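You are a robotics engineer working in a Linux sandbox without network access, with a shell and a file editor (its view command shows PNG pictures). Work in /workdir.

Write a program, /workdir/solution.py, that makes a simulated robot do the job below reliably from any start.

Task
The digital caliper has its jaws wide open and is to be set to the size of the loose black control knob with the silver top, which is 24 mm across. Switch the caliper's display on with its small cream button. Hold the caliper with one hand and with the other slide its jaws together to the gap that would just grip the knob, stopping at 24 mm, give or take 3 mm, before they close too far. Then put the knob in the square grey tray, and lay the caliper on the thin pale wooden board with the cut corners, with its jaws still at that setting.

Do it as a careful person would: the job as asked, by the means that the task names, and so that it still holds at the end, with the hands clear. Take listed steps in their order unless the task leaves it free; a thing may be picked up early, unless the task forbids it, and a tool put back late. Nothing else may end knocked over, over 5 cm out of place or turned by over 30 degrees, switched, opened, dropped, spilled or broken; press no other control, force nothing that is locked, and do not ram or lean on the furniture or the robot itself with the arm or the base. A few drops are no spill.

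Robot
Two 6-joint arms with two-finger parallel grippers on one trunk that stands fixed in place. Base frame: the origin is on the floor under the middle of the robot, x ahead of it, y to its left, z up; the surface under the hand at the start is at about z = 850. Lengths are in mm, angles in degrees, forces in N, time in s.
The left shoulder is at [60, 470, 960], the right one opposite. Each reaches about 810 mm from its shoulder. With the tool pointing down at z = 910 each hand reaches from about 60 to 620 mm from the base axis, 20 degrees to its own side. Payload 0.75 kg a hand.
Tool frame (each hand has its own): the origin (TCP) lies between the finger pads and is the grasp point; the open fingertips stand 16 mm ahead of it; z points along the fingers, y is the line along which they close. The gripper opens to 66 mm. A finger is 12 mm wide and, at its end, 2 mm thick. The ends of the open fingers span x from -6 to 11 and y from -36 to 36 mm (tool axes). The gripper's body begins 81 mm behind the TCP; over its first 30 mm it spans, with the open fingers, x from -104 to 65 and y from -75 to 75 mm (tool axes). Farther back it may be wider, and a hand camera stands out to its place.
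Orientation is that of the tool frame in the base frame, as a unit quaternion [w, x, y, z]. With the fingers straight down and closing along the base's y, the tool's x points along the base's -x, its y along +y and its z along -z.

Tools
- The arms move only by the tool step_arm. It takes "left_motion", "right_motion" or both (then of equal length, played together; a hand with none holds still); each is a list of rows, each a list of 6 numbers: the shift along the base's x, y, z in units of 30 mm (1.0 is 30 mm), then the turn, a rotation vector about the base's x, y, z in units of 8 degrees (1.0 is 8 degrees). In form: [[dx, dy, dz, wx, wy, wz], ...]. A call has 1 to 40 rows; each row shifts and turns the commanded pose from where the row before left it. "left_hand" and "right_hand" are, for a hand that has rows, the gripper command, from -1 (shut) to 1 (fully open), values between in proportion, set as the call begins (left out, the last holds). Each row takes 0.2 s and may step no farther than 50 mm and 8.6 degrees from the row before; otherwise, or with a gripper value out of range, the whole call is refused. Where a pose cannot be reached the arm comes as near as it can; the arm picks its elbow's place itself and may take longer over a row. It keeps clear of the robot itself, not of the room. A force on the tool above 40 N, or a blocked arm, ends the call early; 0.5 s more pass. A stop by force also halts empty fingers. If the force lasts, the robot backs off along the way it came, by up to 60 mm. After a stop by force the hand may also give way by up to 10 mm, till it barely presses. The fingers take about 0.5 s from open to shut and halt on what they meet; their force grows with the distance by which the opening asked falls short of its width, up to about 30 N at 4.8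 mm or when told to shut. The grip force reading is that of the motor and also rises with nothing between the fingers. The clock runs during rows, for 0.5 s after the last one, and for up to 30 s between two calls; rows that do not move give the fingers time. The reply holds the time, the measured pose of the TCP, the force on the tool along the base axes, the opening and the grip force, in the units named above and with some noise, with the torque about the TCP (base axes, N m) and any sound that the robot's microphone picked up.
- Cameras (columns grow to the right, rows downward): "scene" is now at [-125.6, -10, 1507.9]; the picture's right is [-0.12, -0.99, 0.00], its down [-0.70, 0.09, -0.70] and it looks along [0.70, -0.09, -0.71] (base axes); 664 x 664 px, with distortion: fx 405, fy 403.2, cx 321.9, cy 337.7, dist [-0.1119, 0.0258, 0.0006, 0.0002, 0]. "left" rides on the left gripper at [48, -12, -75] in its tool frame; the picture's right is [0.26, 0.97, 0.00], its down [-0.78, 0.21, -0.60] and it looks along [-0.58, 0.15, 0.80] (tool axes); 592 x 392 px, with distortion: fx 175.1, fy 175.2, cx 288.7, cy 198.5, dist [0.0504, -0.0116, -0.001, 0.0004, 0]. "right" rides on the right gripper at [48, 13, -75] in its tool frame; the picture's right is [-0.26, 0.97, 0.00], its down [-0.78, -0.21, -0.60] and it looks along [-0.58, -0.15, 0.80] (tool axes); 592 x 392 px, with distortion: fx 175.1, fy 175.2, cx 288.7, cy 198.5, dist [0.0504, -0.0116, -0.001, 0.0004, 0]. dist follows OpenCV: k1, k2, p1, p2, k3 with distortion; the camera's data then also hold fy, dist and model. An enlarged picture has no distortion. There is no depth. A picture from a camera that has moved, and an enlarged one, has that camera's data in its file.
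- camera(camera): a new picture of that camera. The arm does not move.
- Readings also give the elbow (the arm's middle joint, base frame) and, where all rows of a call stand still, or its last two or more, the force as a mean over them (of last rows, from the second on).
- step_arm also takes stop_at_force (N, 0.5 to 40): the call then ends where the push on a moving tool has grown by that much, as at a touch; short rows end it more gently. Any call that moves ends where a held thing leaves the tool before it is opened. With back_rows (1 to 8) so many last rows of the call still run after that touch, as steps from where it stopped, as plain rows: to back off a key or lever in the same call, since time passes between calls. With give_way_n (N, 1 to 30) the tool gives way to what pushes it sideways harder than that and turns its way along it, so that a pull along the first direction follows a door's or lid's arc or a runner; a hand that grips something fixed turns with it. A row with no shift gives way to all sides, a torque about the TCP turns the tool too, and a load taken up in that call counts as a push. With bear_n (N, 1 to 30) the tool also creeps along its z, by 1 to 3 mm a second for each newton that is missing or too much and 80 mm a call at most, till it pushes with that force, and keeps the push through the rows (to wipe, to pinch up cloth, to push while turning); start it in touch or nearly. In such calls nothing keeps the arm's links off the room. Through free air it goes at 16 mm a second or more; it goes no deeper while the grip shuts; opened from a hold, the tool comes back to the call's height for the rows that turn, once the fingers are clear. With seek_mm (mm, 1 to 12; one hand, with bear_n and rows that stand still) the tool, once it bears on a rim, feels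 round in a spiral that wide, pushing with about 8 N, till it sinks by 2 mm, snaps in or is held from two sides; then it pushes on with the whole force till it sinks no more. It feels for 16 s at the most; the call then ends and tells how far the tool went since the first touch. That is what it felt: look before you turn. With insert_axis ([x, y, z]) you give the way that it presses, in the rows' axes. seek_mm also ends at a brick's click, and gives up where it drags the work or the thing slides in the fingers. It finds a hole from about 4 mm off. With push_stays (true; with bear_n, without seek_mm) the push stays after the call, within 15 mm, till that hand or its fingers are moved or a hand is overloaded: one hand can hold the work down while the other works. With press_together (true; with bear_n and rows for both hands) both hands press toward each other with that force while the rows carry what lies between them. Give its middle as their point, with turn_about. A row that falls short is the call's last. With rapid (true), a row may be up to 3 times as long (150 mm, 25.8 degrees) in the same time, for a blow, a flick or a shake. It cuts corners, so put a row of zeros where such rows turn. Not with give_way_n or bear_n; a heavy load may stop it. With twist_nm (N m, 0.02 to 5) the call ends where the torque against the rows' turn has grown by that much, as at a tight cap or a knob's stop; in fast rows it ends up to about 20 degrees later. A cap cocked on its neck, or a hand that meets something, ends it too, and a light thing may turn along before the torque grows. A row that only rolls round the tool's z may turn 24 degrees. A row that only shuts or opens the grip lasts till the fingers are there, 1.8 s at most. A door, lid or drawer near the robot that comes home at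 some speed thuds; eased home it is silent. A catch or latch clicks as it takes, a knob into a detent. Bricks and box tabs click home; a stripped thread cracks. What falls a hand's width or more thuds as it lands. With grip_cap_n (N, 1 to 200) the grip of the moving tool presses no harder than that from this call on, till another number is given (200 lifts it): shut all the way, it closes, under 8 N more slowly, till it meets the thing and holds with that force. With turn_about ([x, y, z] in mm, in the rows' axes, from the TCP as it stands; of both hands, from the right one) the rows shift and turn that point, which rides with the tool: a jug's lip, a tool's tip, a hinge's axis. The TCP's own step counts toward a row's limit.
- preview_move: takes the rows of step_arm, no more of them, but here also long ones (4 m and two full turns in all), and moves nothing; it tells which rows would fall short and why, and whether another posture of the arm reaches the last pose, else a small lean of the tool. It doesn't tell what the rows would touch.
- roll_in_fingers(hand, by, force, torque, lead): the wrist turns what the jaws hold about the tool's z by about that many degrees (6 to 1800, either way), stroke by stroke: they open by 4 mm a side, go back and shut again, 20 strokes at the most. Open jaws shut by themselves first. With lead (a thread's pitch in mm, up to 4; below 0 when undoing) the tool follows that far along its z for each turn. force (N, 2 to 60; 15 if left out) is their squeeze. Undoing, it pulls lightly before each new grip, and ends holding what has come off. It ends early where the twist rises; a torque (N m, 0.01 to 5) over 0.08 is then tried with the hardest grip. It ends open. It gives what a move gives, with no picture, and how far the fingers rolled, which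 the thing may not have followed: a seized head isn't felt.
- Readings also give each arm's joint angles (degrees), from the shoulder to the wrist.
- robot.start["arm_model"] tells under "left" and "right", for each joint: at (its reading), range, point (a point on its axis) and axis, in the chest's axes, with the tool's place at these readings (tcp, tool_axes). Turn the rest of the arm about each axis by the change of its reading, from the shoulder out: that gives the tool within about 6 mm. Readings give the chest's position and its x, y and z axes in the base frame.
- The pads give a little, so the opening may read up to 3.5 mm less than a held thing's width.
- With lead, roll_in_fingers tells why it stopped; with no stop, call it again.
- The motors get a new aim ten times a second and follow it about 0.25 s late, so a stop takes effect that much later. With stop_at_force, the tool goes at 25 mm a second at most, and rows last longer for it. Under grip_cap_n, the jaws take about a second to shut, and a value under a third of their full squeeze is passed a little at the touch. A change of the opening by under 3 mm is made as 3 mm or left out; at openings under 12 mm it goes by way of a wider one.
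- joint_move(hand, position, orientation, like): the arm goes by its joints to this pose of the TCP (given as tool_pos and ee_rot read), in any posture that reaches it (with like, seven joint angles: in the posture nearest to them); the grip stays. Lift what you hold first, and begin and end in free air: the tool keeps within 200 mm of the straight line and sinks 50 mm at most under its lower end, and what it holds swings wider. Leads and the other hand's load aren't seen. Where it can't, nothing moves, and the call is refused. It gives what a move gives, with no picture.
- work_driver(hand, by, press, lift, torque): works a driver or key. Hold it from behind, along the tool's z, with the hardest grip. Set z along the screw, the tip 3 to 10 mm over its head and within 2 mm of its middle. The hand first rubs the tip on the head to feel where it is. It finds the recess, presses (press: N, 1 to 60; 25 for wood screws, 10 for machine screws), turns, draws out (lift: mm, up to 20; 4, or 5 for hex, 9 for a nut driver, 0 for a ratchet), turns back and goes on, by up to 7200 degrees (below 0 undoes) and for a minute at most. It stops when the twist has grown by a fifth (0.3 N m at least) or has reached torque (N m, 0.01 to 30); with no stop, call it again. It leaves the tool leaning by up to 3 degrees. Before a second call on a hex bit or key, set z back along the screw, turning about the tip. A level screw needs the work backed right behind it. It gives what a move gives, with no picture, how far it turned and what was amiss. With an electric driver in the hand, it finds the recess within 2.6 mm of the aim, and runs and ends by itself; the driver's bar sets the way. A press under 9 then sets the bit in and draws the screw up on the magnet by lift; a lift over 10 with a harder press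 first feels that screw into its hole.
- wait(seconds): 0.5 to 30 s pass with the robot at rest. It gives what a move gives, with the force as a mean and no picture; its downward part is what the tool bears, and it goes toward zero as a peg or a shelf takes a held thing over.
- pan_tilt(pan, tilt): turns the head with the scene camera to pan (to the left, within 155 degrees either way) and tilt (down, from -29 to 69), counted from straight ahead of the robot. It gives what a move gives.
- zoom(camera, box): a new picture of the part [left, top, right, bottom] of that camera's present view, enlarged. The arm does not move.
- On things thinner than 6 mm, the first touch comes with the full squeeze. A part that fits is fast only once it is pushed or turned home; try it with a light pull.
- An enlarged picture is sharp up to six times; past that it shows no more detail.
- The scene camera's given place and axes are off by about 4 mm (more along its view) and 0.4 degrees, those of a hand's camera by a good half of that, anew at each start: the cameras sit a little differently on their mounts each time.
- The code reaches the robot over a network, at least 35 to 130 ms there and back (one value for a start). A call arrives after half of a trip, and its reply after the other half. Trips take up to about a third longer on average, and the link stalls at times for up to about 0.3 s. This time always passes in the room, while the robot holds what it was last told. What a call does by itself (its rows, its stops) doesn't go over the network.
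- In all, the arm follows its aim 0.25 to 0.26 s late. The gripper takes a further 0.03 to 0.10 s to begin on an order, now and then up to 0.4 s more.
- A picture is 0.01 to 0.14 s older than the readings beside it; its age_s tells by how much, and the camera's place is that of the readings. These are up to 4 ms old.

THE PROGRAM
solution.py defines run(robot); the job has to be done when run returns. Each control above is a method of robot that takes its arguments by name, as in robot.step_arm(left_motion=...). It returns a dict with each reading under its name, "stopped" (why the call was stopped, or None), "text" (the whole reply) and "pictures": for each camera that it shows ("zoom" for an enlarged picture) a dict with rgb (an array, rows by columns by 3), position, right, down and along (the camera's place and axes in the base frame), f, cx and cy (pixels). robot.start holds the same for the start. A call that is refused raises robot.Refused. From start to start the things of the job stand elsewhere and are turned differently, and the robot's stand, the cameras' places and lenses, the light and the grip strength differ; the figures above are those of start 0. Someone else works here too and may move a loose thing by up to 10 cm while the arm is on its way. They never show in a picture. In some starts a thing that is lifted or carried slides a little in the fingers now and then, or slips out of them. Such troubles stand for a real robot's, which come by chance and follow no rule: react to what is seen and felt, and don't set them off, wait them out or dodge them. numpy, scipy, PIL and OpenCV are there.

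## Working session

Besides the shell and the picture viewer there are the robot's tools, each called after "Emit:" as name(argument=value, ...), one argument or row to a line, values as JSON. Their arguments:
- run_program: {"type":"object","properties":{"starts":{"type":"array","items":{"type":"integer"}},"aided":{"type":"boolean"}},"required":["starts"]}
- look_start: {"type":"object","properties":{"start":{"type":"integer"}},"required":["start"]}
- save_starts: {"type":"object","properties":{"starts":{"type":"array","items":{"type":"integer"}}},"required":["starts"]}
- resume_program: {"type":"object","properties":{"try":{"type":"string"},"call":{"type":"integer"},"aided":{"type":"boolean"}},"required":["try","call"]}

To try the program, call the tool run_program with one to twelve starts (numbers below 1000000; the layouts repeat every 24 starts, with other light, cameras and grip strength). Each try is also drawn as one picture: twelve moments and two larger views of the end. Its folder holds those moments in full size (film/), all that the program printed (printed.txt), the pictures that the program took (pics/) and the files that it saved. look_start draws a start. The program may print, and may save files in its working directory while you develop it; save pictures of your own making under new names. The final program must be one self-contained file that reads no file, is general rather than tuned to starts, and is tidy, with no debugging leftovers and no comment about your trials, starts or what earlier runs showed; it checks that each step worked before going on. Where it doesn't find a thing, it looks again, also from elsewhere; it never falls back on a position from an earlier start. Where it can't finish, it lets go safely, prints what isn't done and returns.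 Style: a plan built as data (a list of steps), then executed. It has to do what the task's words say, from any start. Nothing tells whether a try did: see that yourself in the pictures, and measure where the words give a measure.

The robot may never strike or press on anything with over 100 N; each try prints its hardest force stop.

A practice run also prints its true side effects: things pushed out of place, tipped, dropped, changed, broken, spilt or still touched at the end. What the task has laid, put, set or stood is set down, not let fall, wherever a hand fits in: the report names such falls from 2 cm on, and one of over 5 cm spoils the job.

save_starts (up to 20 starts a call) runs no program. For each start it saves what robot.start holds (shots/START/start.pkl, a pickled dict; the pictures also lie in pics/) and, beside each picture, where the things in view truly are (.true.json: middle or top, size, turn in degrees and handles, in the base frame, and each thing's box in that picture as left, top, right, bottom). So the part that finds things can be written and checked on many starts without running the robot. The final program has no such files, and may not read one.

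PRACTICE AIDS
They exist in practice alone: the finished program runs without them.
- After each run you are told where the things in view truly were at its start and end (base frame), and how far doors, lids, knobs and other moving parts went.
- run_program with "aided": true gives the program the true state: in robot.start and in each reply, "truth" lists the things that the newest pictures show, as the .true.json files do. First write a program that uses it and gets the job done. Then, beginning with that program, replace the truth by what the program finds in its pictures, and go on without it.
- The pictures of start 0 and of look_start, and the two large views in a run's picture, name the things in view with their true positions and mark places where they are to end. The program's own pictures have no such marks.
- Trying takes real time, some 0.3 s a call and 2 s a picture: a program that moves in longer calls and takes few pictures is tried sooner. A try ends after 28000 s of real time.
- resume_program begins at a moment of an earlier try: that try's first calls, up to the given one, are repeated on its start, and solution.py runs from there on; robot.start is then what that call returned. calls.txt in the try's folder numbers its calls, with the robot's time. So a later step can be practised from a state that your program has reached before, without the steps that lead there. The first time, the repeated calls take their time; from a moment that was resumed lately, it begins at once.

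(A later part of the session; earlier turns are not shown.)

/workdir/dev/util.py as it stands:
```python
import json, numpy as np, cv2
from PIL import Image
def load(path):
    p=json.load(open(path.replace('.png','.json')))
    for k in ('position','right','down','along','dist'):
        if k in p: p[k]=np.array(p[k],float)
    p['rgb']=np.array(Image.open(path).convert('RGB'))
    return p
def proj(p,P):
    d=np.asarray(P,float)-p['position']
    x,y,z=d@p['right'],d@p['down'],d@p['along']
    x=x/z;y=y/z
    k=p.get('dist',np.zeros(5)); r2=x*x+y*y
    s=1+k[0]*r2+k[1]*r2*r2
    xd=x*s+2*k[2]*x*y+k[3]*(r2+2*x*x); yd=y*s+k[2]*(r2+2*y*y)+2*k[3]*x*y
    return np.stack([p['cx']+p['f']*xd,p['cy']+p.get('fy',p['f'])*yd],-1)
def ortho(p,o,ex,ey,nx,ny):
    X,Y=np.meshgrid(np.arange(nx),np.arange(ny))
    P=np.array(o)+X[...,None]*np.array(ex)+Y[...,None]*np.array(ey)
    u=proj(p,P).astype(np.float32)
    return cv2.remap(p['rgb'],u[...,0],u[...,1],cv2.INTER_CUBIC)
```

```bash
cd /workdir; cat src/d_arms.py; cat dev/trace.py; cat dev/lib.py
```

```text
# ---------------------------------------------------------------- arms and hands

JOINTS = [0, 1, 3, 4, 5, 6]
JOINT_PLAY = np.array([0.15, 1.0, 0.4, 0.25, 0.35, 0.25])  # the lead that overcomes friction
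ROW_UNITS = np.repeat((30.0, 8.0), 3)
STILL_ROW = [0.0] * 6
FULL_OPENING = 66.0
FINGER_PAD = np.array([3.8, 0.0, 10.0])
FINGER_EDGE = np.array([8.7, 0.0, 16.0])


def hand_pose(xy, height, heading, lean, aligned=FINGER_PAD):
    """A hand that points down, with its camera toward heading and leaning that way. The tool
    point aligned stands over xy, and the lowest edge of the fingertips is at height."""
    pose = (make_pose(turn=(0, 0, heading)) @ make_pose(turn=(180, 0, 0))
            @ make_pose(turn=(0, -lean, 0)))
    pose[:3, 3] = np.r_[xy - carried(pose, aligned)[:2], height - carried(pose, FINGER_EDGE)[2]]
    return pose


class Arm:
    """The kinematics of one arm."""

    def __init__(self, model, chest):
        self.points = np.array(model["point"])[JOINTS] + chest
        self.axes = np.array(model["axis"])[JOINTS]
        self.first_angles = np.array(model["at"])[JOINTS]
        self.shoulder = self.points[1]
        self.tool = make_pose(np.add(model["tcp"], chest),
                              Rotation.from_matrix(np.transpose(model["tool_axes"]))
                              .as_rotvec(degrees=True))
        self.low, self.high = np.array(model["range"])[JOINTS].T
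        self.low[[2, 4]] = 15, 5  # neither the elbow nor the wrist may come straight

    def forward(self, angles):
        """The tool's pose, and its twist for one degree of each joint."""
        pose, points, axes = np.eye(4), [], []
        for point, axis, turn in zip(self.points, self.axes, angles - self.first_angles):
            points.append(carried(pose, point))
            axes.append(pose[:3, :3] @ axis)
            pose = pose @ make_pose(point, axis * turn) @ make_pose(-point)
        pose = pose @ self.tool
        return pose, np.c_[np.radians(np.cross(axes, pose[:3, 3] - points)), axes].T

    def inverse(self, pose, angles):
        """The joint angles for a pose, sought from nearby ones; None if there are none."""
        for _ in range(12):
            reached, jacobian = self.forward(angles)
            change = np.linalg.lstsq(jacobian, twist(reached, pose), rcond=None)[0]
            angles = angles + np.clip(change, -20, 20)
            if np.abs(change).max() < 0.2:
                return angles
        return None

    def glide(self, start, goal, step):
        """Poses along a straight line. They turn the way round that the wrist can roll."""
        toward = [bearing(self.shoulder - pose[:3, 3]) for pose in (start, goal)]
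        swing = (wrapped(yaw_of(goal) - toward[1]) - wrapped(yaw_of(start) - toward[0])
                 + wrapped(toward[1] - toward[0]))
        tilt = twist(start, make_pose(turn=(0, 0, -swing)) @ goal)[3:]
        count = int(max(distance(start, goal), 3.5 * np.hypot(swing, np.linalg.norm(tilt))) / step)
        poses = []
        for share in np.linspace(0, 1, count + 2)[1:]:
            pose = make_pose(turn=(0, 0, share * swing)) @ make_pose(turn=share * tilt) @ start
            pose[:3, 3] = (1 - share) * start[:3, 3] + share * goal[:3, 3]
            poses.append(pose)
        return poses

    def route(self, angles, stops, step, margin=0.0):
        """Joint angles along straight lines through stops; None if they near their limits."""
        route = [angles]
        for start, goal in pairwise([self.forward(angles)[0], *stops]):
            for pose in self.glide(start, goal, step):
                angles = self.inverse(pose, angles)
                if angles is None or min(*(angles - self.low), *(self.high - angles)) < margin:
                    return None
                route.append(angles)
        return np.array(route)


class Hand:
    """One arm with its gripper and camera. The joints are soft and have friction, so each is
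    aimed ahead of its goal by its play and by a bias that is learnt from the readings."""

    def __init__(self, robot, readings, side):
        self.robot, self.readings, self.side = robot, readings, side
        self.arm = Arm(readings["arm_model"][side], readings["chest position"])
        self.rest = hand_pose((300, 0.94 * self.arm.shoulder[1]), BENCH_Z + 195, 180, 0)
        self.lookout = hand_pose((400, 0.3 * self.arm.shoulder[1]), BENCH_Z + 170, 180, -10)
        self.aim = self.pose
        self.bias = np.zeros(6)
        self.camera_shift = np.zeros(3)
        self.gripped_at = None

    def reading(self, name):
        return self.readings[f"{self.side}_{name}"]

    @property
    def pose(self):
        turn = Rotation.from_quat(np.roll(self.reading("ee_rot"), -1))
        return make_pose(self.reading("tool_pos"), turn.as_rotvec(degrees=True))

    @property
    def angles(self):
        angles = np.array(self.reading("joint angles"))[JOINTS]
        exact = self.arm.inverse(self.pose, angles)
        return angles if exact is None else exact

    def can_reach(self, *stops):
        return self.arm.route(self.angles, stops, step=80, margin=15) is not None

    def halt(self, reason):
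        """After a stop the robot aims at the pose that the tool has got to."""
        self.aim, self.bias = self.pose, np.zeros(6)
        raise Retry(reason)

    def send(self, rows, **options):
        try:
            self.readings.update(self.robot.step_arm(**{f"{self.side}_motion": rows}, **options))
        except self.robot.Refused as refusal:
            raise Retry(str(refusal)) from refusal
        if self.readings["stopped"]:
            self.halt(self.readings["stopped"])

    def follow(self, aims):
        rows = []
        for start, goal in pairwise([self.aim, *aims]):
            row = twist(start, goal) / ROW_UNITS
            parts = int(max(np.linalg.norm(row[:3]) / 1.5, np.linalg.norm(row[3:]))) + 1
            rows += [(row / parts).tolist()] * parts
        for first in range(0, len(rows), 38):
            self.send(rows[first:first + 38] + [STILL_ROW] * 2)
        self.aim = aims[-1]

    def move(self, goal, step=22.0, in_touch=False):
        """Go along a straight line, by step in each row."""
        start = self.pose
        route = self.arm.route(self.angles, [goal], step)
        if route is None:
            raise Retry(f"the {self.side} hand cannot get there")
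        ways = np.sign(np.diff(route, axis=0)) * (np.ptp(route, axis=0) > 0.08)
        aimed = route + self.bias + JOINT_PLAY * np.vstack([ways[0], ways])
        self.follow([self.arm.forward(angles)[0] for angles in aimed])
        if distance(self.pose, goal) > 45:
            self.halt(f"the {self.side} hand fell short")
        if not in_touch:
            self.learn_bias(aimed[-1], twist(start, self.pose))

    def learn_bias(self, aimed, motion):
        """A joint that went trails its aim by its whole play, one that stayed by less."""
        angles = self.angles
        lead = aimed - angles
        went = np.linalg.lstsq(self.arm.forward(angles)[1], motion, rcond=None)[0]
        self.bias = np.where(np.abs(went) > 0.2, lead - JOINT_PLAY * np.sign(went),
                             np.clip(self.bias, lead - JOINT_PLAY, lead + JOINT_PLAY))

    def travel(self, goal):
        """Go slowly and in short legs, which keeps the tool close to its line."""
        for stop in self.arm.glide(self.pose, goal, 90):
            self.move(stop, step=12)

    def settle(self, goal, tolerance=1.5):
        """Go to a nearby pose and correct what is missed."""
        for _ in range(4):
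            self.move(goal, step=8)
            if distance(self.pose, goal) < tolerance:
                return

    def touch_down(self, goal, push, doubt):
        """Come down to a pose whose height is in doubt, until the tool bears on something."""
        self.settle(raised(goal, doubt), tolerance=2.5)
        top, free_force = self.pose[2, 3] - goal[2, 3], self.reading("force")[2]
        for height in np.arange(top - 2, -doubt - push - 8, -2):
            before = self.pose[2, 3]
            self.move(raised(goal, height), in_touch=True)
            lag = self.pose[2, 3] - goal[2, 3] - height
            borne = self.reading("force")[2] - free_force
            if before - self.pose[2, 3] < 1 and (lag > push or lag > 1.5 and borne > push):
                return
        raise Retry(f"the {self.side} hand felt nothing under it")

    def open_to(self, width):
        self.send([STILL_ROW], **{f"{self.side}_hand": 2 * width / FULL_OPENING - 1})

    def grip(self, width):
        self.open_to(0)
        self.gripped_at = self.pose
        if abs(self.reading("width") - width) > 5:
            raise Retry(f"the {self.side} hand missed its grip")

    def let_go(self):
        self.open_to(min(max(self.reading("width"), 20) + 18, FULL_OPENING))
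        self.gripped_at = None
        self.move(raised(self.pose, 35), step=8)

    def put_back(self):
        """Let go of what the hand has gripped; if it is in the air, where it was taken."""
        origin = self.gripped_at
        if self.reading("width") > 8 and self.pose[2, 3] > origin[2, 3] + 12:
            self.gripped_at = self.pose
            self.travel(raised(origin, self.pose[2, 3] - origin[2, 3]))
            self.touch_down(origin, push=4, doubt=8)
        self.let_go()

    def stand_back(self):
        if distance(self.pose, self.rest) > 45:
            if self.pose[2, 3] < BENCH_Z + 80:
                self.move(raised(self.pose, 50))
            self.move(self.rest, step=30)
        if self.reading("width") < FULL_OPENING - 3:
            self.open_to(FULL_OPENING)

    def look(self):
        """A picture, with the camera's place set right by where it shows the fingers."""
        view = View(self.robot.camera(camera=self.side)["pictures"][self.side], self.side)
        pose, width = self.pose, self.reading("width")
        if width > FULL_OPENING - 3:
            fingers = fit_edges(view, finger_model(width), Fit(pose), FINGER_EDGE,
                                (3, 0.1, 0.01), (14, 10, 6, 4, 2))
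            if fingers.matched >= 30:
                self.camera_shift = carried(np.linalg.inv(fingers.pose), pose[:3, 3])
        view.shift = pose[:3, :3] @ self.camera_shift
        return view


# ---- development tracing
import functools as _ft, pickle as _pk, time as _tm, builtins as _bi
_LOG=[]; _N=[0]; _F=open('trace.txt','w')
def _t(*a): _bi.print(*a,file=_F,flush=True)
def print(*a):
    _t(*a)
    if not a[0].startswith('Next'): _bi.print(f'[{_N[0]}]',*a)
def _r(a,n=1): return np.round(np.asarray(a,float),n).tolist()
def _wrap(cls,name,after):
    f=getattr(cls,name) if not isinstance(cls,dict) else cls[name]
    @_ft.wraps(f)
    def g(*a,**k):
        try: out=f(*a,**k)
        except Retry as e:
            _t('   !',name,e); raise
        after(out,*a,**k); return out
    if isinstance(cls,dict): cls[name]=g
    else: setattr(cls,name,g)
def _mv(out,h,goal,**k):
    t=twist(goal,h.pose); _t(f' [{_N[0]}] {h.side}','feel' if k.get('in_touch') else 'move',_r(goal[:3,3],0),'hd',round(yaw_of(goal)),'err',_r(t[:3]),_r(t[3:]),'F',_r(h.reading('force'),0),'w',h.reading('width'))
_wrap(Hand,'move',_mv)
_lb=Hand.learn_bias
def _learn(h,aimed,motion):
    a=h.angles; J=h.arm.forward(a)[1]; old=h.bias.copy(); _lb(h,aimed,motion)
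    _LOG.append(('lead',_N[0],h.side,a,aimed-a,np.linalg.solve(J,motion),old,h.bias.copy(),motion,h.pose,h.reading('width'),h.gripped_at is not None))
Hand.learn_bias=_learn
def _td(out,h,goal,**k):
    t=twist(goal,h.pose); _t(f' [{_N[0]}] {h.side} touched err',_r(t[:3]),_r(t[3:]),'F',_r(h.reading('force'),0))
_wrap(Hand,'touch_down',_td)
_wrap(Hand,'open_to',lambda o,h,w: _t(f' [{_N[0]}] {h.side} open_to',round(w),'->',h.reading('width'),h.reading('grasp_force')))
_wrap(Hand,'look',lambda o,h: (_t(f' [{_N[0]}] {h.side} look shift',_r(h.camera_shift)),_LOG.append(('look',_N[0],h.side,h.pose,h.reading('width'),o.shift))))
_si0=sight
def sight(view,model,guess,pivot,*a,**k):
    try: fit=_si0(view,model,guess,pivot,*a,**k)
    except Retry:
        _LOG.append(('sight',_N[0],model.name,guess.pose,guess.gap,None,None,pivot)); raise
    _t('    sight',model.name,'moved',_r(carried(fit.pose,pivot)-carried(guess.pose,pivot)),'tilt',_r(twist(levelled(fit.pose),fit.pose)[3:5]),'yaw',round(yaw_of(fit.pose),1),'z',round(carried(fit.pose,pivot*np.array([1,1,0]))[2]-BENCH_Z,1),'gap',round(fit.gap,1),fit.matched,round(fit.support,2))
    _LOG.append(('sight',_N[0],model.name,guess.pose,guess.gap,fit.pose,fit.gap,pivot))
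    return fit
_wrap(Survey,'find',lambda o,s,p,*a: _t(f' [{_N[0]}] found',p.name,_r(o[1][:2,3]),round(yaw_of(o[1])),o[0].camera))
def _se(o,view,p,centre,reach,*a,**k):
    if np.ndim(reach)==0: _t('    rating',p.name,round(o[0][0],2),_r(o[0][1],0))
_wrap(globals(),'search',_se)
_wrap(globals(),'display_contrast',lambda o,v,c: _t('    display',round(float(o),2),'gap',round(c.gap,2),'support',round(c.support,2),'z',round(carried(c.pose,CALIPER_MIDDLE)[2]-BENCH_Z,1),'tilt',_r(twist(levelled(c.pose),c.pose)[3:5])))
class _Counted:
    def __init__(s,r): s._r=r
    def __getattr__(s,n):
        v=getattr(s._r,n)
        if n in('start','Refused'): return v
        def f(**k):
            _N[0]+=1
            out=v(**k)
            if out.get('stopped'): _t('   stopped:',out['text'][:400].replace('\n',' | '))
            return out
        return f
_run=run
def run(robot):
    t0=_tm.time()
    try: _run(_Counted(robot))
    finally:
        _pk.dump(_LOG,open('log.pkl','wb')); _bi.print('calls',_N[0],'real',round(_tm.time()-t0))
import glob,sys,json,pickle,time
sys.path.insert(0,'/workdir/dev')
from util import load
from PIL import Image
for _f in sorted(glob.glob('/workdir/src/[a-y]_*.py')): exec(compile(open(_f).read(),_f,'exec'),globals())
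def truth(s):
    T={}
    for c in ['scene','left','right']:
        for t in json.load(open(f'/workdir/shots/{s%24}/pics/000_{c}.true.json'))['things']:
            if 'centre' in t: T.setdefault(t['name'],t)
    return T
def draw(view,model,fit,sc=1):
    im=cv2.resize(view.rgb.astype(np.uint8),None,fx=sc,fy=sc,interpolation=cv2.INTER_CUBIC)
    P,Tn,_=model.outline(carried(np.linalg.inv(fit.pose),view.eye),fit.gap)
    px,n,o,w,op=match_edges(view,model.layer,carried(fit.pose,P),Tn@fit.pose[:3,:3].T,2)
    for a,oo,ww,p in zip(px,o,w,op):
        if abs(a).max()<3000: cv2.circle(im,tuple(int(v) for v in ((a+.5)*sc-.5).round()),1,(0,255,0) if abs(oo)<.8 and ww>.3 and p else (255,0,255) if p else (0,128,255),-1)
    return im
def tile(ims,cols,out):
    h=max(i.shape[0] for i in ims);w=max(i.shape[1] for i in ims);rows=(len(ims)+cols-1)//cols
    m=np.zeros((h*rows,w*cols,3),np.uint8)
    for k,i in enumerate(ims): m[k//cols*h:][:i.shape[0],k%cols*w:k%cols*w+i.shape[1]]=i
    Image.fromarray(m).save(out)
import os,re
def looks(run):
    """(call, side, view, pose, width, sights) for each hand look of a run"""
    L=pickle.load(open(f'{run}/log.pkl','rb'))
    files={h:[f for f in sorted(glob.glob(f'{run}/pics/*_{h}.png')) if not os.path.basename(f).startswith('000')] for h in('left','right')}
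    out=[]
    for e in L:
        if e[0]=='look':
            f=files[e[2]].pop(0)
            out.append(dict(call=e[1],side=e[2],file=f,shift=e[5],pose=e[3],width=e[4],sights=[]))
        elif e[0]=='sight' and out: out[-1]['sights'].append(e[2:])
    return out
def vw(l): return View(load(l['file']),l['side'],l['shift'])
```

```bash
cd /workdir; ls runs/010_start3; cat runs/010_start3/trace.txt | cut -c1-170
```

```text
calls.txt
film
film.png
log.pkl
pics
printed.txt
solution.py
trace.txt
 [2] left move [304.0, 442.0, 1061.0] hd 180 err [-1.4, 0.6, 6.1] [-1.1, 0.0, -0.2] F [12.0, -2.0, 7.0] w 66.0
 [3] right move [304.0, -442.0, 1061.0] hd 180 err [-1.1, -1.5, 4.3] [0.9, -0.0, -0.1] F [10.0, 3.0, 6.0] w 66.0
    rating caliper 0.51 [368.0, -16.0]
 [5] found caliper [368.5, -16.5] -96 scene
    rating caliper's beam 0.54 [384.0, 52.0]
    display 0.02 gap 70.04 support 0.88 z 2.8 tilt [0.2, 0.6]
Next: switch the caliper's display on.
 [6] right move [356.0, -44.0, 974.0] hd -121 err [-6.7, 0.9, 5.7] [0.6, -0.1, 0.3] F [-11.0, -17.0, -5.0] w 66.0
 [7] right move [356.0, -44.0, 929.0] hd -121 err [1.3, -0.5, 1.0] [0.2, -0.5, 0.5] F [1.0, 2.0, 6.0] w 66.0
 [8] right look shift [-1.1, -2.8, 0.8]
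    sight caliper moved [-3.9, -2.4, -4.4] tilt [-3.5, -2.8] yaw -96.1 z -1.5 gap 70.1 238 0.95
 [9] right open_to 0 -> 0.0 17.6
 [10] right move [352.0, -46.0, 898.0] hd -118 err [0.0, 1.1, 0.2] [0.1, -0.3, -0.3] F [2.0, 3.0, 6.0] w 0.0
 [11] right look shift [-1.1, -2.8, 0.8]
    sight caliper moved [-1.2, 2.7, 1.0] tilt [-3.1, -3.1] yaw -95.6 z -0.5 gap 70.1 114 0.93
 [12] right move [351.0, -43.0, 885.0] hd -117 err [-3.2, 0.1, -1.5] [-0.1, 0.7, 0.4] F [3.0, 4.0, 5.0] w 0.0
 [13] right move [351.0, -43.0, 885.0] hd -117 err [2.8, 1.5, 2.5] [0.2, -0.6, -0.1] F [-6.0, -7.0, -4.0] w 0.0
 [14] right move [351.0, -43.0, 885.0] hd -117 err [-1.8, -2.3, -2.5] [-0.5, 0.7, -0.0] F [6.0, 9.0, 1.0] w 0.0
 [15] right move [351.0, -43.0, 885.0] hd -117 err [2.3, 1.4, 1.0] [0.3, -0.5, 0.0] F [-0.0, -1.0, -6.0] w 0.0
 [16] right feel [351.0, -43.0, 884.0] hd -117 err [-0.8, -1.6, -1.4] [-0.2, 0.2, -0.1] F [3.0, 5.0, -0.0] w 0.0
 [17] right feel [351.0, -43.0, 882.0] hd -117 err [0.4, 0.6, 0.9] [0.2, -0.2, 0.0] F [-5.0, -10.0, 3.0] w 0.0
 [18] right feel [351.0, -43.0, 880.0] hd -117 err [-0.5, -1.1, -0.8] [0.1, -0.0, 0.0] F [3.0, 5.0, 6.0] w 0.0
 [19] right feel [351.0, -43.0, 878.0] hd -117 err [-0.2, -1.1, 1.4] [0.1, -0.1, -0.4] F [-10.0, -15.0, 2.0] w 0.0
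 [20] right feel [351.0, -43.0, 876.0] hd -117 err [0.0, 0.6, 2.9] [0.3, -0.2, 0.1] F [-8.0, -11.0, 4.0] w 0.0
 [20] right touched err [0.0, 0.6, -1.1] [0.3, -0.2, 0.1] F [-8.0, -11.0, 4.0]
 [21] right move [351.0, -43.0, 914.0] hd -117 err [-1.5, -0.1, -3.3] [-0.1, 0.6, -0.0] F [-1.0, 1.0, -9.0] w 0.0
 [22] right move [349.0, -43.0, 961.0] hd -117 err [0.1, 0.1, -0.2] [0.0, 0.0, 0.0] F [-0.0, 1.0, -8.0] w 0.0
 [23] right move [304.0, -442.0, 1061.0] hd 180 err [0.4, -3.1, 9.5] [-0.2, -1.6, -0.5] F [2.0, 2.0, -8.0] w 0.0
 [24] right open_to 66 -> 65.7 0.1
    rating caliper 0.39 [368.0, -14.0]
 [26] found caliper [368.5, -14.0] -96 scene
    rating caliper's beam 0.54 [381.0, 53.0]
    display 0.62 gap 68.32 support 0.94 z 2.8 tilt [0.3, 0.7]
Next: slide the jaws to the knob's size.
 [27] right move [347.0, -150.0, 961.0] hd -99 err [-6.9, -1.6, -9.5] [-1.2, 2.1, 0.6] F [-8.0, -10.0, 0.0] w 65.7
 [28] right move [347.0, -150.0, 916.0] hd -99 err [-0.5, -1.5, -0.7] [-0.5, 0.3, 0.0] F [3.0, 1.0, 7.0] w 65.7
 [29] right look shift [-0.8, -2.7, 0.8]
    sight caliper moved [-14.2, -9.0, -7.0] tilt [-3.2, -1.9] yaw -94.5 z -4.1 gap 68.2 217 0.73
 [30] right open_to 37 -> 36.7 0.0
 [31] right move [333.0, -159.0, 883.0] hd -93 err [-0.5, -0.8, 0.7] [-0.3, -0.1, -0.1] F [3.0, 0.0, 6.0] w 36.7
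 [32] right look shift [-0.8, -2.7, 0.8]
    sight caliper moved [-1.8, 10.9, -1.2] tilt [-3.2, -1.9] yaw -94.3 z -5.3 gap 68.2 234 0.87
 [33] right move [331.0, -148.0, 878.0] hd -93 err [0.2, -0.0, -1.0] [0.1, 0.0, -0.0] F [-7.0, -8.0, 2.0] w 36.7
 [34] right look shift [-0.8, -2.7, 0.8]
    sight caliper moved [0.5, 0.7, 0.6] tilt [-3.1, -2.1] yaw -94.2 z -4.7 gap 68.2 237 0.88
 [35] right move [332.0, -148.0, 868.0] hd -93 err [-0.2, -0.8, 0.5] [0.1, -0.1, -0.1] F [4.0, 0.0, 6.0] w 36.7
 [36] right feel [332.0, -148.0, 867.0] hd -93 err [1.4, 0.7, 0.5] [-0.0, -0.0, 0.1] F [-8.0, -6.0, 3.0] w 36.7
 [37] right feel [332.0, -148.0, 865.0] hd -93 err [0.4, -0.1, 0.3] [-0.2, 0.2, 0.1] F [3.0, 0.0, 6.0] w 36.7
 [38] right feel [332.0, -148.0, 863.0] hd -93 err [0.4, 0.1, 0.3] [-0.1, 0.0, 0.2] F [2.0, 1.0, 9.0] w 36.6
 [39] right feel [332.0, -148.0, 861.0] hd -93 err [0.4, 0.1, 2.3] [-0.0, 0.1, 0.1] F [2.0, -1.0, 10.0] w 36.6
 [39] right touched err [0.4, 0.1, -0.2] [-0.0, 0.1, 0.1] F [2.0, -1.0, 10.0]
 [40] right open_to 0 -> 15.0 23.4
 [41] left move [364.0, -46.0, 965.0] hd 81 err [-9.5, 1.8, -18.7] [2.3, 2.0, -0.4] F [-15.0, 19.0, -3.0] w 66.0
 [42] left move [364.0, -46.0, 920.0] hd 81 err [0.6, -0.9, 1.6] [-0.2, -0.4, 0.0] F [3.0, -4.0, 6.0] w 66.0
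 [43] left look shift [1.2, 1.6, 3.9]
    sight caliper moved [-8.2, 7.1, -6.5] tilt [3.3, 0.1] yaw -99.9 z -3.6 gap 68.4 124 0.78
 [44] left open_to 50 -> 50.0 0.2
 [45] left move [355.0, -39.0, 887.0] hd 81 err [1.2, 0.0, -1.0] [0.1, -0.1, -0.0] F [3.0, -2.0, 5.0] w 50.0
 [46] left look shift [1.2, 1.6, 3.9]
    sight caliper moved [-0.4, -1.8, -0.5] tilt [2.5, -0.2] yaw -100.1 z -4.1 gap 68.4 166 0.83
 [47] left move [355.0, -40.0, 868.0] hd 80 err [-1.0, 0.7, 0.8] [0.1, -0.1, 0.3] F [5.0, -3.0, 6.0] w 50.0
 [48] left open_to 0 -> 28.1 22.6
 [49] left move [361.0, -1.0, 868.0] hd 80 err [-1.4, -1.6, 0.2] [-0.4, 0.5, -0.5] F [13.0, -17.0, -2.0] w 28.1
 [50] left look shift [1.2, 1.6, 3.9]
    sight caliper moved [-2.6, -1.1, -1.8] tilt [2.3, 0.1] yaw -100.2 z -4.2 gap 30.6 196 0.8
 [51] left move [360.0, 0.0, 868.0] hd 80 err [0.5, -0.1, 0.0] [0.1, 0.0, -0.2] F [12.0, -16.0, -4.0] w 28.1
 [52] left look shift [1.2, 1.6, 3.9]
    sight caliper moved [0.1, -0.0, 0.3] tilt [2.3, 0.1] yaw -100.2 z -3.7 gap 27.8 200 0.81
 [53] left move [361.0, 3.0, 868.0] hd 80 err [-0.3, -0.1, 0.2] [0.2, -0.2, 0.1] F [13.0, -16.0, -3.0] w 28.1
 [54] left look shift [1.2, 1.6, 3.9]
    sight caliper moved [-0.4, 0.4, -0.4] tilt [2.3, 0.2] yaw -100.2 z -4.0 gap 24.9 210 0.82
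 [55] left move [361.0, 4.0, 868.0] hd 80 err [-0.1, 0.8, -0.1] [-0.1, -0.0, 0.2] F [14.0, -16.0, -3.0] w 28.1
 [56] left look shift [1.2, 1.6, 3.9]
    sight caliper moved [-0.1, 0.1, -0.0] tilt [2.3, 0.1] yaw -100.1 z -4.0 gap 23.4 222 0.85
 [57] left open_to 46 -> 46.1 0.0
 [58] left move [361.0, 6.0, 903.0] hd 80 err [-0.8, 1.4, -4.0] [0.6, 0.8, -0.4] F [-2.0, 1.0, -9.0] w 46.1
 [59] left move [360.0, 7.0, 949.0] hd 80 err [1.4, 0.0, -0.2] [0.0, -0.0, 0.4] F [0.0, -2.0, -8.0] w 46.1
 [60] left move [304.0, 442.0, 1061.0] hd 180 err [0.7, 1.6, 9.4] [-1.1, -2.9, 0.3] F [3.0, -2.0, -6.0] w 46.1
 [61] left open_to 66 -> 66.0 0.1
 [62] right open_to 38 -> 37.5 0.1
 [63] right move [335.0, -148.0, 898.0] hd -93 err [0.3, 1.2, 1.2] [-0.2, 0.4, 0.4] F [0.0, 1.0, -10.0] w 38.1
 [64] right move [335.0, -147.0, 950.0] hd -93 err [0.5, 2.2, 0.7] [0.7, -0.1, -0.2] F [3.0, 4.0, -8.0] w 38.1
 [65] right move [304.0, -442.0, 1061.0] hd 180 err [3.5, 1.9, 0.4] [1.0, -1.1, 0.5] F [-9.0, 0.0, -9.0] w 38.1
 [66] right open_to 66 -> 66.0 0.2
    rating caliper 0.46 [376.0, 30.0]
 [68] found caliper [376.0, 30.0] -96 scene
    rating caliper's beam 0.36 [381.0, 54.0]
    display 0.59 gap 23.58 support 0.91 z 0.3 tilt [0.2, 0.4]
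    rating tray 0.92 [488.0, 138.0]
 [69] found tray [488.4, 138.0] 160 scene
    rating knob 0.83 [461.0, 48.0]
 [70] found knob [461.2, 47.7] 0 scene
Next: put the knob in the tray.
 [71] left move [462.0, 45.0, 962.0] hd 104 err [-9.0, -5.5, -18.1] [1.2, 1.9, -0.1] F [-22.0, 25.0, -7.0] w 66.0
 [72] left move [462.0, 45.0, 917.0] hd 104 err [1.8, 0.1, -4.1] [0.1, -0.3, -0.3] F [25.0, -27.0, 3.0] w 66.0
 [73] left look shift [1.0, 1.8, 4.6]
    sight knob moved [-8.4, 7.5, -0.4] tilt [0.2, -0.4] yaw 0.0 z -0.4 gap 0.0 47 0.85
 [74] left open_to 43 -> 43.0 0.1
 [75] left move [453.0, 53.0, 890.0] hd 103 err [-1.0, -0.3, -0.1] [-0.2, 0.2, -0.0] F [22.0, -22.0, 1.0] w 43.0
 [76] left look shift [1.0, 1.8, 4.6]
    sight knob moved [-0.6, -0.9, -0.2] tilt [0.3, -1.0] yaw 0.0 z -0.5 gap 0.0 49 0.92
 [77] left move [453.0, 52.0, 871.0] hd 103 err [0.6, 1.3, 4.9] [-0.1, -0.5, -0.2] F [0.0, 0.0, 5.0] w 43.0
 [78] left move [453.0, 52.0, 871.0] hd 103 err [-0.8, 0.9, 0.1] [0.4, 0.3, 0.3] F [-14.0, 14.0, 0.0] w 43.0
 [79] left open_to 0 -> 19.7 22.8
 [80] left move [452.0, 52.0, 909.0] hd 104 err [0.8, -0.6, -4.9] [0.4, 0.1, -0.3] F [1.0, 0.0, -8.0] w 19.7
 [81] left move [470.0, 93.0, 907.0] hd 104 err [-0.9, -2.0, 1.8] [-0.3, 0.2, 0.0] F [21.0, -20.0, 1.0] w 19.7
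 [82] left move [488.0, 136.0, 910.0] hd 104 err [0.6, 0.6, 0.8] [-0.3, -0.1, -0.3] F [21.0, -16.0, 1.0] w 19.7
 [83] left look shift [1.0, 1.8, 4.6]
    sight tray moved [-11.7, 5.5, -0.4] tilt [2.5, 0.5] yaw 164.2 z -0.4 gap 0.0 59 0.83
 [84] left move [476.0, 142.0, 884.0] hd 104 err [0.5, 1.2, 0.8] [-0.0, -0.6, -0.1] F [13.0, -10.0, -4.0] w 19.7
 [85] left feel [476.0, 142.0, 882.0] hd 104 err [-1.6, -0.1, 1.7] [0.1, 0.4, 0.2] F [-7.0, 6.0, 1.0] w 19.7
 [85] left touched err [-1.6, -0.1, 8.5] [0.1, 0.4, 0.2] F [-7.0, 6.0, 1.0]
 [86] left open_to 38 -> 37.7 0.0
 [87] left move [474.0, 142.0, 919.0] hd 104 err [-0.8, 0.3, -1.5] [0.4, 0.6, 0.4] F [1.0, 0.0, -8.0] w 37.7
 [88] left move [473.0, 142.0, 968.0] hd 105 err [0.3, -0.4, -0.1] [0.1, 0.1, -0.0] F [-2.0, 1.0, -9.0] w 37.7
 [89] left move [304.0, 442.0, 1061.0] hd 180 err [-0.8, 4.0, 7.9] [0.1, -2.7, 0.0] F [11.0, -2.0, 5.0] w 37.7
 [90] left open_to 66 -> 65.7 0.0
    rating caliper 0.46 [376.0, 30.0]
 [92] found caliper [376.0, 30.0] -96 scene
    rating caliper's beam 0.36 [381.0, 54.0]
    display 0.59 gap 23.58 support 0.92 z 0.2 tilt [0.2, 0.4]
    rating tray 0.92 [488.0, 138.0]
 [93] found tray [488.4, 138.0] 160 scene
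    rating knob 0.82 [488.0, 138.0]
 [94] found knob [488.5, 138.3] 0 scene
    rating board 0.59 [274.0, -273.0]
 [95] found board [274.0, -273.0] 156 scene
Next: lay the caliper on the board.
 [96] right move [372.0, -6.0, 961.0] hd -99 err [-7.8, 2.3, -8.0] [-0.6, 1.2, 0.4] F [-12.0, -17.0, -4.0] w 66.0
 [97] right move [372.0, -6.0, 916.0] hd -99 err [-0.3, 0.4, 0.1] [0.3, -0.3, 0.3] F [1.0, 3.0, 6.0] w 66.0
 [98] right look shift [-0.8, -2.8, 1.2]
    sight caliper moved [-8.4, -2.4, -4.2] tilt [-3.9, -3.1] yaw -95.3 z -3.9 gap 23.5 157 0.91
 [99] right open_to 50 -> 50.0 0.0
 [100] right move [364.0, -8.0, 886.0] hd -94 err [0.7, -0.6, -0.7] [-0.5, 0.1, -0.2] F [3.0, 3.0, 5.0] w 50.0
 [101] right look shift [-0.8, -2.8, 1.2]
    sight caliper moved [-1.5, 2.9, 0.7] tilt [-3.6, -3.4] yaw -95.2 z -3.2 gap 23.5 149 0.91
 [102] right move [362.0, -6.0, 883.0] hd -94 err [-0.3, 0.1, -0.6] [0.3, 0.2, 0.1] F [7.0, 11.0, 2.0] w 50.0
 [103] right look shift [-0.8, -2.8, 1.2]
    sight caliper moved [-0.2, 0.2, 0.1] tilt [-3.5, -3.3] yaw -95.1 z -3.1 gap 23.4 145 0.91
 [104] right move [362.0, -5.0, 868.0] hd -94 err [0.8, 0.2, 2.3] [0.1, -0.2, -0.0] F [1.0, 2.0, 7.0] w 50.0
 [105] right move [362.0, -5.0, 868.0] hd -94 err [-0.1, -0.1, -1.2] [0.2, 0.1, -0.0] F [-1.0, -0.0, 4.0] w 50.0
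 [106] right open_to 0 -> 28.1 22.5
 [107] right move [362.0, -5.0, 904.0] hd -94 err [0.5, -1.7, -3.2] [-0.8, -0.0, 0.3] F [0.0, 1.0, -9.0] w 28.1
 [108] right move [327.0, -83.0, 904.0] hd -80 err [0.3, 1.4, 4.1] [0.4, -0.0, -0.1] F [9.0, 13.0, -2.0] w 28.1
 [109] right move [292.0, -159.0, 906.0] hd -66 err [-1.5, -1.9, 1.7] [-0.6, -0.0, -0.2] F [8.0, 10.0, -4.0] w 28.1
 [110] right move [257.0, -235.0, 909.0] hd -53 err [1.0, 0.1, 3.7] [-0.1, -0.4, 0.4] F [9.0, 9.0, -5.0] w 28.1
 [111] right move [257.0, -235.0, 887.0] hd -53 err [-0.4, -0.8, -2.8] [-0.5, 0.2, -0.3] F [1.0, 2.0, 6.0] w 28.1
 [112] right move [257.0, -235.0, 887.0] hd -53 err [0.4, 0.5, 2.7] [0.0, -0.2, 0.2] F [0.0, 0.0, -10.0] w 28.1
 [113] right move [257.0, -235.0, 887.0] hd -53 err [-0.7, -0.0, -2.5] [0.0, 0.1, 0.0] F [2.0, 2.0, 6.0] w 28.1
 [114] right move [257.0, -235.0, 887.0] hd -53 err [0.0, 0.2, 2.6] [0.1, -0.4, 0.4] F [-2.0, 1.0, -10.0] w 28.1
 [115] right feel [257.0, -235.0, 888.0] hd -53 err [0.4, -0.0, -3.2] [-0.3, 0.4, -0.4] F [-1.0, -1.0, 4.0] w 28.1
 [116] right feel [257.0, -235.0, 886.0] hd -53 err [0.4, 0.2, -1.3] [-0.1, 0.2, -0.3] F [10.0, 8.0, -3.0] w 28.1
 [117] right feel [257.0, -235.0, 884.0] hd -53 err [1.4, 0.3, 0.2] [0.1, -0.3, -0.4] F [4.0, 2.0, 3.0] w 28.1
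 [118] right feel [257.0, -235.0, 882.0] hd -53 err [0.9, -0.0, -2.2] [-0.2, 0.3, -0.4] F [2.0, 0.0, 6.0] w 28.1
 [119] right feel [257.0, -235.0, 880.0] hd -53 err [0.9, 0.2, -0.6] [0.0, -0.1, -0.3] F [10.0, 9.0, -3.0] w 28.1
 [120] right feel [257.0, -235.0, 878.0] hd -53 err [0.8, 0.3, -1.6] [0.1, -0.0, -0.2] F [0.0, -1.0, 8.0] w 28.1
 [121] right feel [257.0, -235.0, 876.0] hd -53 err [0.7, 0.4, 0.1] [0.1, -0.0, -0.2] F [8.0, 6.0, 6.0] w 28.1
 [122] right feel [257.0, -235.0, 874.0] hd -53 err [1.2, 1.3, 1.9] [0.5, -0.2, -0.5] F [2.0, -0.0, 17.0] w 27.8
 [122] right touched err [1.2, 1.3, -3.5] [0.5, -0.2, -0.5] F [2.0, -0.0, 17.0]
 [123] right open_to 46 -> 45.5 0.1
 [124] right move [257.0, -234.0, 908.0] hd -53 err [1.3, 0.3, -0.4] [-0.2, 0.2, -0.4] F [1.0, -1.0, -11.0] w 45.8
 [125] right move [259.0, -234.0, 958.0] hd -54 err [0.9, 1.6, -0.5] [0.2, -0.1, -0.0] F [1.0, 1.0, -9.0] w 45.8
 [126] right move [304.0, -442.0, 1061.0] hd 180 err [2.0, 2.9, -1.9] [1.3, -0.8, 0.6] F [-8.0, -2.0, -6.0] w 45.8
 [127] right open_to 66 -> 65.8 0.0
    rating caliper 0.34 [257.0, -202.0]
 [129] found caliper [257.0, -202.5] -64 scene
    rating caliper's beam 0.24 [259.0, -206.0]
    display 0.63 gap -3.35 support 0.7 z 2.6 tilt [-0.5, -1.2]
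Next: slide the jaws to the knob's size.
    rating tray 0.92 [488.0, 138.0]
 [130] found tray [488.4, 138.0] 160 scene
    rating board 0.49 [274.0, -275.0]
 [131] found board [274.0, -274.8] 156 scene
    rating knob 0.83 [488.0, 138.0]
 [132] found knob [488.5, 138.3] 0 scene
 [133] right move [274.0, -234.0, 962.0] hd -60 err [-4.6, 0.1, -1.2] [-0.8, 1.3, 0.5] F [-8.0, -6.0, -3.0] w 65.8
 [134] right move [274.0, -234.0, 917.0] hd -60 err [-1.4, -2.7, 0.8] [-0.5, 0.4, 0.2] F [1.0, 2.0, 7.0] w 65.8
 [135] right look shift [-0.2, -2.6, 1.2]
    sight caliper moved [-14.4, -2.7, 2.3] tilt [-3.2, -2.3] yaw -55.2 z 3.1 gap -3.3 108 0.72
 [136] right open_to 50 -> 49.8 0.2
 [137] right move [260.0, -237.0, 893.0] hd -55 err [0.2, -0.7, -0.0] [-0.0, -0.3, 0.1] F [2.0, -1.0, 8.0] w 49.8
 [138] right look shift [-0.2, -2.6, 1.2]
    sight caliper moved [-0.4, 3.0, 0.6] tilt [-2.9, -2.4] yaw -55.0 z 3.7 gap -3.3 103 0.81
 [139] right move [259.0, -234.0, 890.0] hd -55 err [-0.8, 0.0, -0.0] [-0.0, 0.2, -0.1] F [-3.0, -5.0, 4.0] w 49.8
 [140] right look shift [-0.2, -2.6, 1.2]
    sight caliper moved [-0.0, 0.5, 0.5] tilt [-2.8, -2.4] yaw -55.0 z 4.1 gap -3.3 97 0.82
 [141] right move [259.0, -234.0, 875.0] hd -55 err [-0.2, -0.5, 0.4] [0.0, 0.1, -0.1] F [2.0, 1.0, 8.0] w 49.8
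 [142] right open_to 0 -> 28.1 23.5
 [143] right move [258.0, -233.0, 913.0] hd -55 err [0.6, 0.4, 1.1] [0.1, -0.2, 0.2] F [0.0, 1.0, -10.0] w 28.1
 [144] right move [282.0, -154.0, 913.0] hd -63 err [0.2, 0.3, -3.3] [0.1, -0.0, 0.1] F [-8.0, -10.0, -0.0] w 28.1
 [145] right move [305.0, -75.0, 912.0] hd -72 err [-1.5, 0.2, -0.9] [-0.0, 0.7, -0.0] F [-10.0, -13.0, -2.0] w 28.1
 [146] right move [329.0, 4.0, 910.0] hd -81 err [0.7, 1.8, -1.8] [0.1, 0.2, -0.0] F [-11.0, -17.0, -2.0] w 28.1
 [147] right move [352.0, 83.0, 909.0] hd -90 err [0.3, 2.3, -1.2] [0.6, 0.1, -0.1] F [-16.0, -27.0, -4.0] w 28.1
 [148] right move [352.0, 83.0, 879.0] hd -90 err [1.6, -0.7, -0.3] [-0.1, -0.6, 0.0] F [4.0, 4.0, 6.0] w 28.1
 [149] right feel [352.0, 83.0, 877.0] hd -90 err [-1.6, 0.6, 1.6] [0.3, 0.3, -0.1] F [-10.0, -18.0, -0.0] w 28.1
 [150] right feel [352.0, 83.0, 875.0] hd -90 err [-0.1, 0.6, 0.0] [0.4, -0.1, -0.2] F [-2.0, -5.0, 2.0] w 28.1
 [151] right feel [352.0, 83.0, 873.0] hd -90 err [-0.5, -0.6, 1.1] [-0.1, -0.1, 0.1] F [-13.0, -23.0, -2.0] w 28.1
 [152] right feel [352.0, 83.0, 871.0] hd -90 err [-1.1, 1.6, 1.4] [0.4, 0.3, -0.1] F [2.0, 4.0, 4.0] w 28.1
 [153] right feel [352.0, 83.0, 869.0] hd -90 err [-1.2, 0.5, -0.9] [0.2, 0.3, -0.1] F [5.0, 9.0, 6.0] w 28.1
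 [154] right feel [352.0, 83.0, 867.0] hd -90 err [-1.1, 0.2, 1.6] [-0.1, 0.2, 0.2] F [-14.0, -26.0, -1.0] w 28.1
 [155] right feel [352.0, 83.0, 865.0] hd -90 err [-0.6, 0.5, 3.6] [0.1, 0.1, 0.1] F [2.0, 2.0, 2.0] w 28.1
 [156] right feel [352.0, 83.0, 863.0] hd -90 err [-0.7, 3.1, 4.6] [1.1, -0.1, 0.2] F [10.0, 18.0, 12.0] w 28.1
 [157] right feel [352.0, 83.0, 861.0] hd -90 err [-0.6, 1.5, 6.5] [0.7, -0.2, 0.1] F [0.0, -0.0, 7.0] w 28.1
 [157] right touched err [-0.6, 1.5, -3.8] [0.7, -0.2, 0.1] F [0.0, -0.0, 7.0]
 [158] right open_to 46 -> 46.1 0.3
 [159] right move [351.0, 84.0, 900.0] hd -90 err [-1.5, -0.2, -5.3] [-0.6, 0.6, -0.5] F [-0.0, -1.0, -9.0] w 46.1
 [160] right move [349.0, 84.0, 944.0] hd -91 err [1.8, 2.8, 19.6] [1.7, -1.1, -0.1] F [6.0, 11.0, 1.0] w 46.1
 [161] right move [304.0, -442.0, 1061.0] hd 180 err [-18.4, -1.5, -5.7] [0.3, -2.4, 0.9] F [2.0, 3.0, -8.0] w 46.1
 [162] right open_to 66 -> 66.0 0.0
    rating caliper 0.44 [364.0, 120.0]
 [164] found caliper [363.5, 119.5] -96 scene
    rating caliper's beam 0.34 [364.0, 143.0]
    display 0.59 gap 22.69 support 0.9 z -0.0 tilt [0.2, 0.3]
    rating tray 0.92 [488.0, 138.0]
 [165] found tray [488.4, 138.0] 160 scene
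    rating knob 0.83 [488.0, 138.0]
 [166] found knob [488.5, 138.3] 0 scene
    rating board 0.59 [274.0, -273.0]
 [167] found board [274.0, -273.0] 156 scene
Next: lay the caliper on the board.
 [168] right move [360.0, 82.0, 961.0] hd -92 err [-2.4, -0.7, -19.0] [-1.3, 1.3, 0.0] F [-14.0, -22.0, -4.0] w 66.0
 [169] right move [360.0, 82.0, 916.0] hd -92 err [-0.3, 1.8, -0.3] [0.0, 0.3, 0.2] F [2.0, 5.0, 5.0] w 66.0
 [170] right look shift [-0.6, -2.7, 1.0]
    sight caliper moved [-9.3, -1.7, -6.0] tilt [-3.6, -3.7] yaw -89.7 z -5.7 gap 22.5 147 0.9
 [171] right open_to 50 -> 50.0 0.0
 [172] right move [351.0, 81.0, 884.0] hd -88 err [-0.2, -1.0, 0.8] [0.0, -0.5, 0.1] F [-0.0, -2.0, 4.0] w 50.0
 [173] right look shift [-0.6, -2.7, 1.0]
    sight caliper moved [-2.3, 2.6, 0.7] tilt [-3.2, -3.7] yaw -89.4 z -5.0 gap 22.5 138 0.9
 [174] right move [349.0, 84.0, 881.0] hd -87 err [0.1, 1.7, 1.9] [0.4, 0.1, 0.1] F [-4.0, -8.0, 3.0] w 50.0
 [175] right look shift [-0.6, -2.7, 1.0]
    sight caliper moved [0.1, 0.7, -0.3] tilt [-3.2, -3.8] yaw -89.4 z -5.4 gap 22.5 137 0.9
 [176] right move [349.0, 84.0, 866.0] hd -87 err [-0.4, -2.3, -2.0] [-0.1, 0.1, 0.2] F [-1.0, -2.0, 4.0] w 50.0
 [177] right move [349.0, 84.0, 866.0] hd -87 err [2.3, -1.2, 0.9] [-0.6, -0.0, -0.3] F [-13.0, -20.0, 1.0] w 50.0
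 [178] right move [349.0, 84.0, 866.0] hd -87 err [0.1, 0.6, -2.7] [0.3, -0.0, -0.0] F [12.0, 20.0, -3.0] w 50.0
 [179] right move [349.0, 84.0, 866.0] hd -87 err [0.1, -0.9, -0.9] [-0.4, 0.2, -0.2] F [-0.0, -3.0, -8.0] w 50.0
 [180] right open_to 0 -> 28.1 23.1
 [181] right move [350.0, 83.0, 904.0] hd -87 err [-0.8, 0.8, -3.4] [-0.2, 0.3, 0.2] F [-1.0, -1.0, -10.0] w 28.1
 [182] right move [326.0, 4.0, 903.0] hd -79 err [1.1, -0.3, 3.7] [-0.0, -0.1, -0.0] F [12.0, 18.0, -4.0] w 28.1
 [183] right move [304.0, -76.0, 905.0] hd -70 err [-2.1, -1.8, 2.2] [-0.4, -0.2, -0.0] F [10.0, 13.0, -5.0] w 28.1
 [184] right move [281.0, -156.0, 907.0] hd -61 err [1.1, -0.5, 3.6] [0.0, -0.2, -0.3] F [10.0, 11.0, -5.0] w 28.1
 [185] right move [258.0, -236.0, 909.0] hd -52 err [1.5, -0.3, 1.4] [-0.4, -0.4, 0.2] F [10.0, 9.0, -5.0] w 28.1
 [186] right move [258.0, -236.0, 887.0] hd -52 err [-0.8, -0.9, -1.4] [0.0, 0.1, -0.0] F [1.0, 2.0, 7.0] w 28.1
 [187] right feel [258.0, -236.0, 884.0] hd -52 err [0.1, -0.1, -0.1] [-0.1, -0.3, 0.1] F [-5.0, -5.0, 3.0] w 28.1
 [188] right feel [258.0, -236.0, 882.0] hd -52 err [-0.6, -0.5, 0.7] [0.1, -0.3, -0.1] F [1.0, 2.0, 6.0] w 28.1
 [189] right feel [258.0, -236.0, 880.0] hd -52 err [2.3, 0.5, 0.5] [-0.0, -0.4, -0.4] F [-8.0, -5.0, 0.0] w 28.1
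 [190] right feel [258.0, -236.0, 878.0] hd -52 err [-0.2, -0.8, 0.4] [-0.2, -0.1, -0.2] F [2.0, 1.0, 4.0] w 28.1
 [191] right feel [258.0, -236.0, 876.0] hd -52 err [0.3, -0.3, 0.3] [-0.2, -0.0, -0.0] F [-6.0, -3.0, 3.0] w 28.1
 [192] right feel [258.0, -236.0, 874.0] hd -52 err [-0.0, 0.0, 1.5] [0.1, -0.1, -0.4] F [0.0, -0.0, 8.0] w 28.1
 [193] right feel [258.0, -236.0, 872.0] hd -52 err [0.2, 0.0, 3.1] [0.1, -0.0, -0.7] F [-5.0, -4.0, 8.0] w 28.1
 [194] right feel [258.0, -236.0, 870.0] hd -52 err [0.4, 0.6, 4.3] [0.3, 0.0, -0.9] F [-3.0, -2.0, 14.0] w 27.9
 [194] right touched err [0.4, 0.6, -5.1] [0.3, 0.0, -0.9] F [-3.0, -2.0, 14.0]
 [195] right open_to 46 -> 45.4 0.1
 [196] right move [259.0, -236.0, 907.0] hd -53 err [1.1, 0.3, 3.0] [0.1, -0.4, -0.2] F [1.0, -0.0, -10.0] w 45.9
 [197] right move [260.0, -235.0, 960.0] hd -53 err [0.5, 2.5, -0.5] [0.5, 0.2, 0.5] F [1.0, 2.0, -9.0] w 45.9
 [198] right move [304.0, -442.0, 1061.0] hd 180 err [4.1, 4.4, -2.7] [1.4, -0.6, 0.8] F [-9.0, -0.0, -7.0] w 45.9
 [199] right open_to 66 -> 65.9 0.1
    rating caliper 0.35 [260.0, -202.0]
 [201] found caliper [259.5, -202.5] -64 scene
    rating caliper's beam 0.26 [254.0, -177.0]
    display 0.64 gap 23.03 support 0.91 z 3.8 tilt [-0.4, -0.7]
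    rating tray 0.92 [488.0, 138.0]
 [202] found tray [488.4, 138.0] 160 scene
    rating knob 0.83 [488.0, 138.0]
 [203] found knob [488.2, 138.3] 0 scene
    rating board 0.54 [272.0, -274.0]
 [204] found board [272.2, -274.2] 156 scene
The job is done.
```

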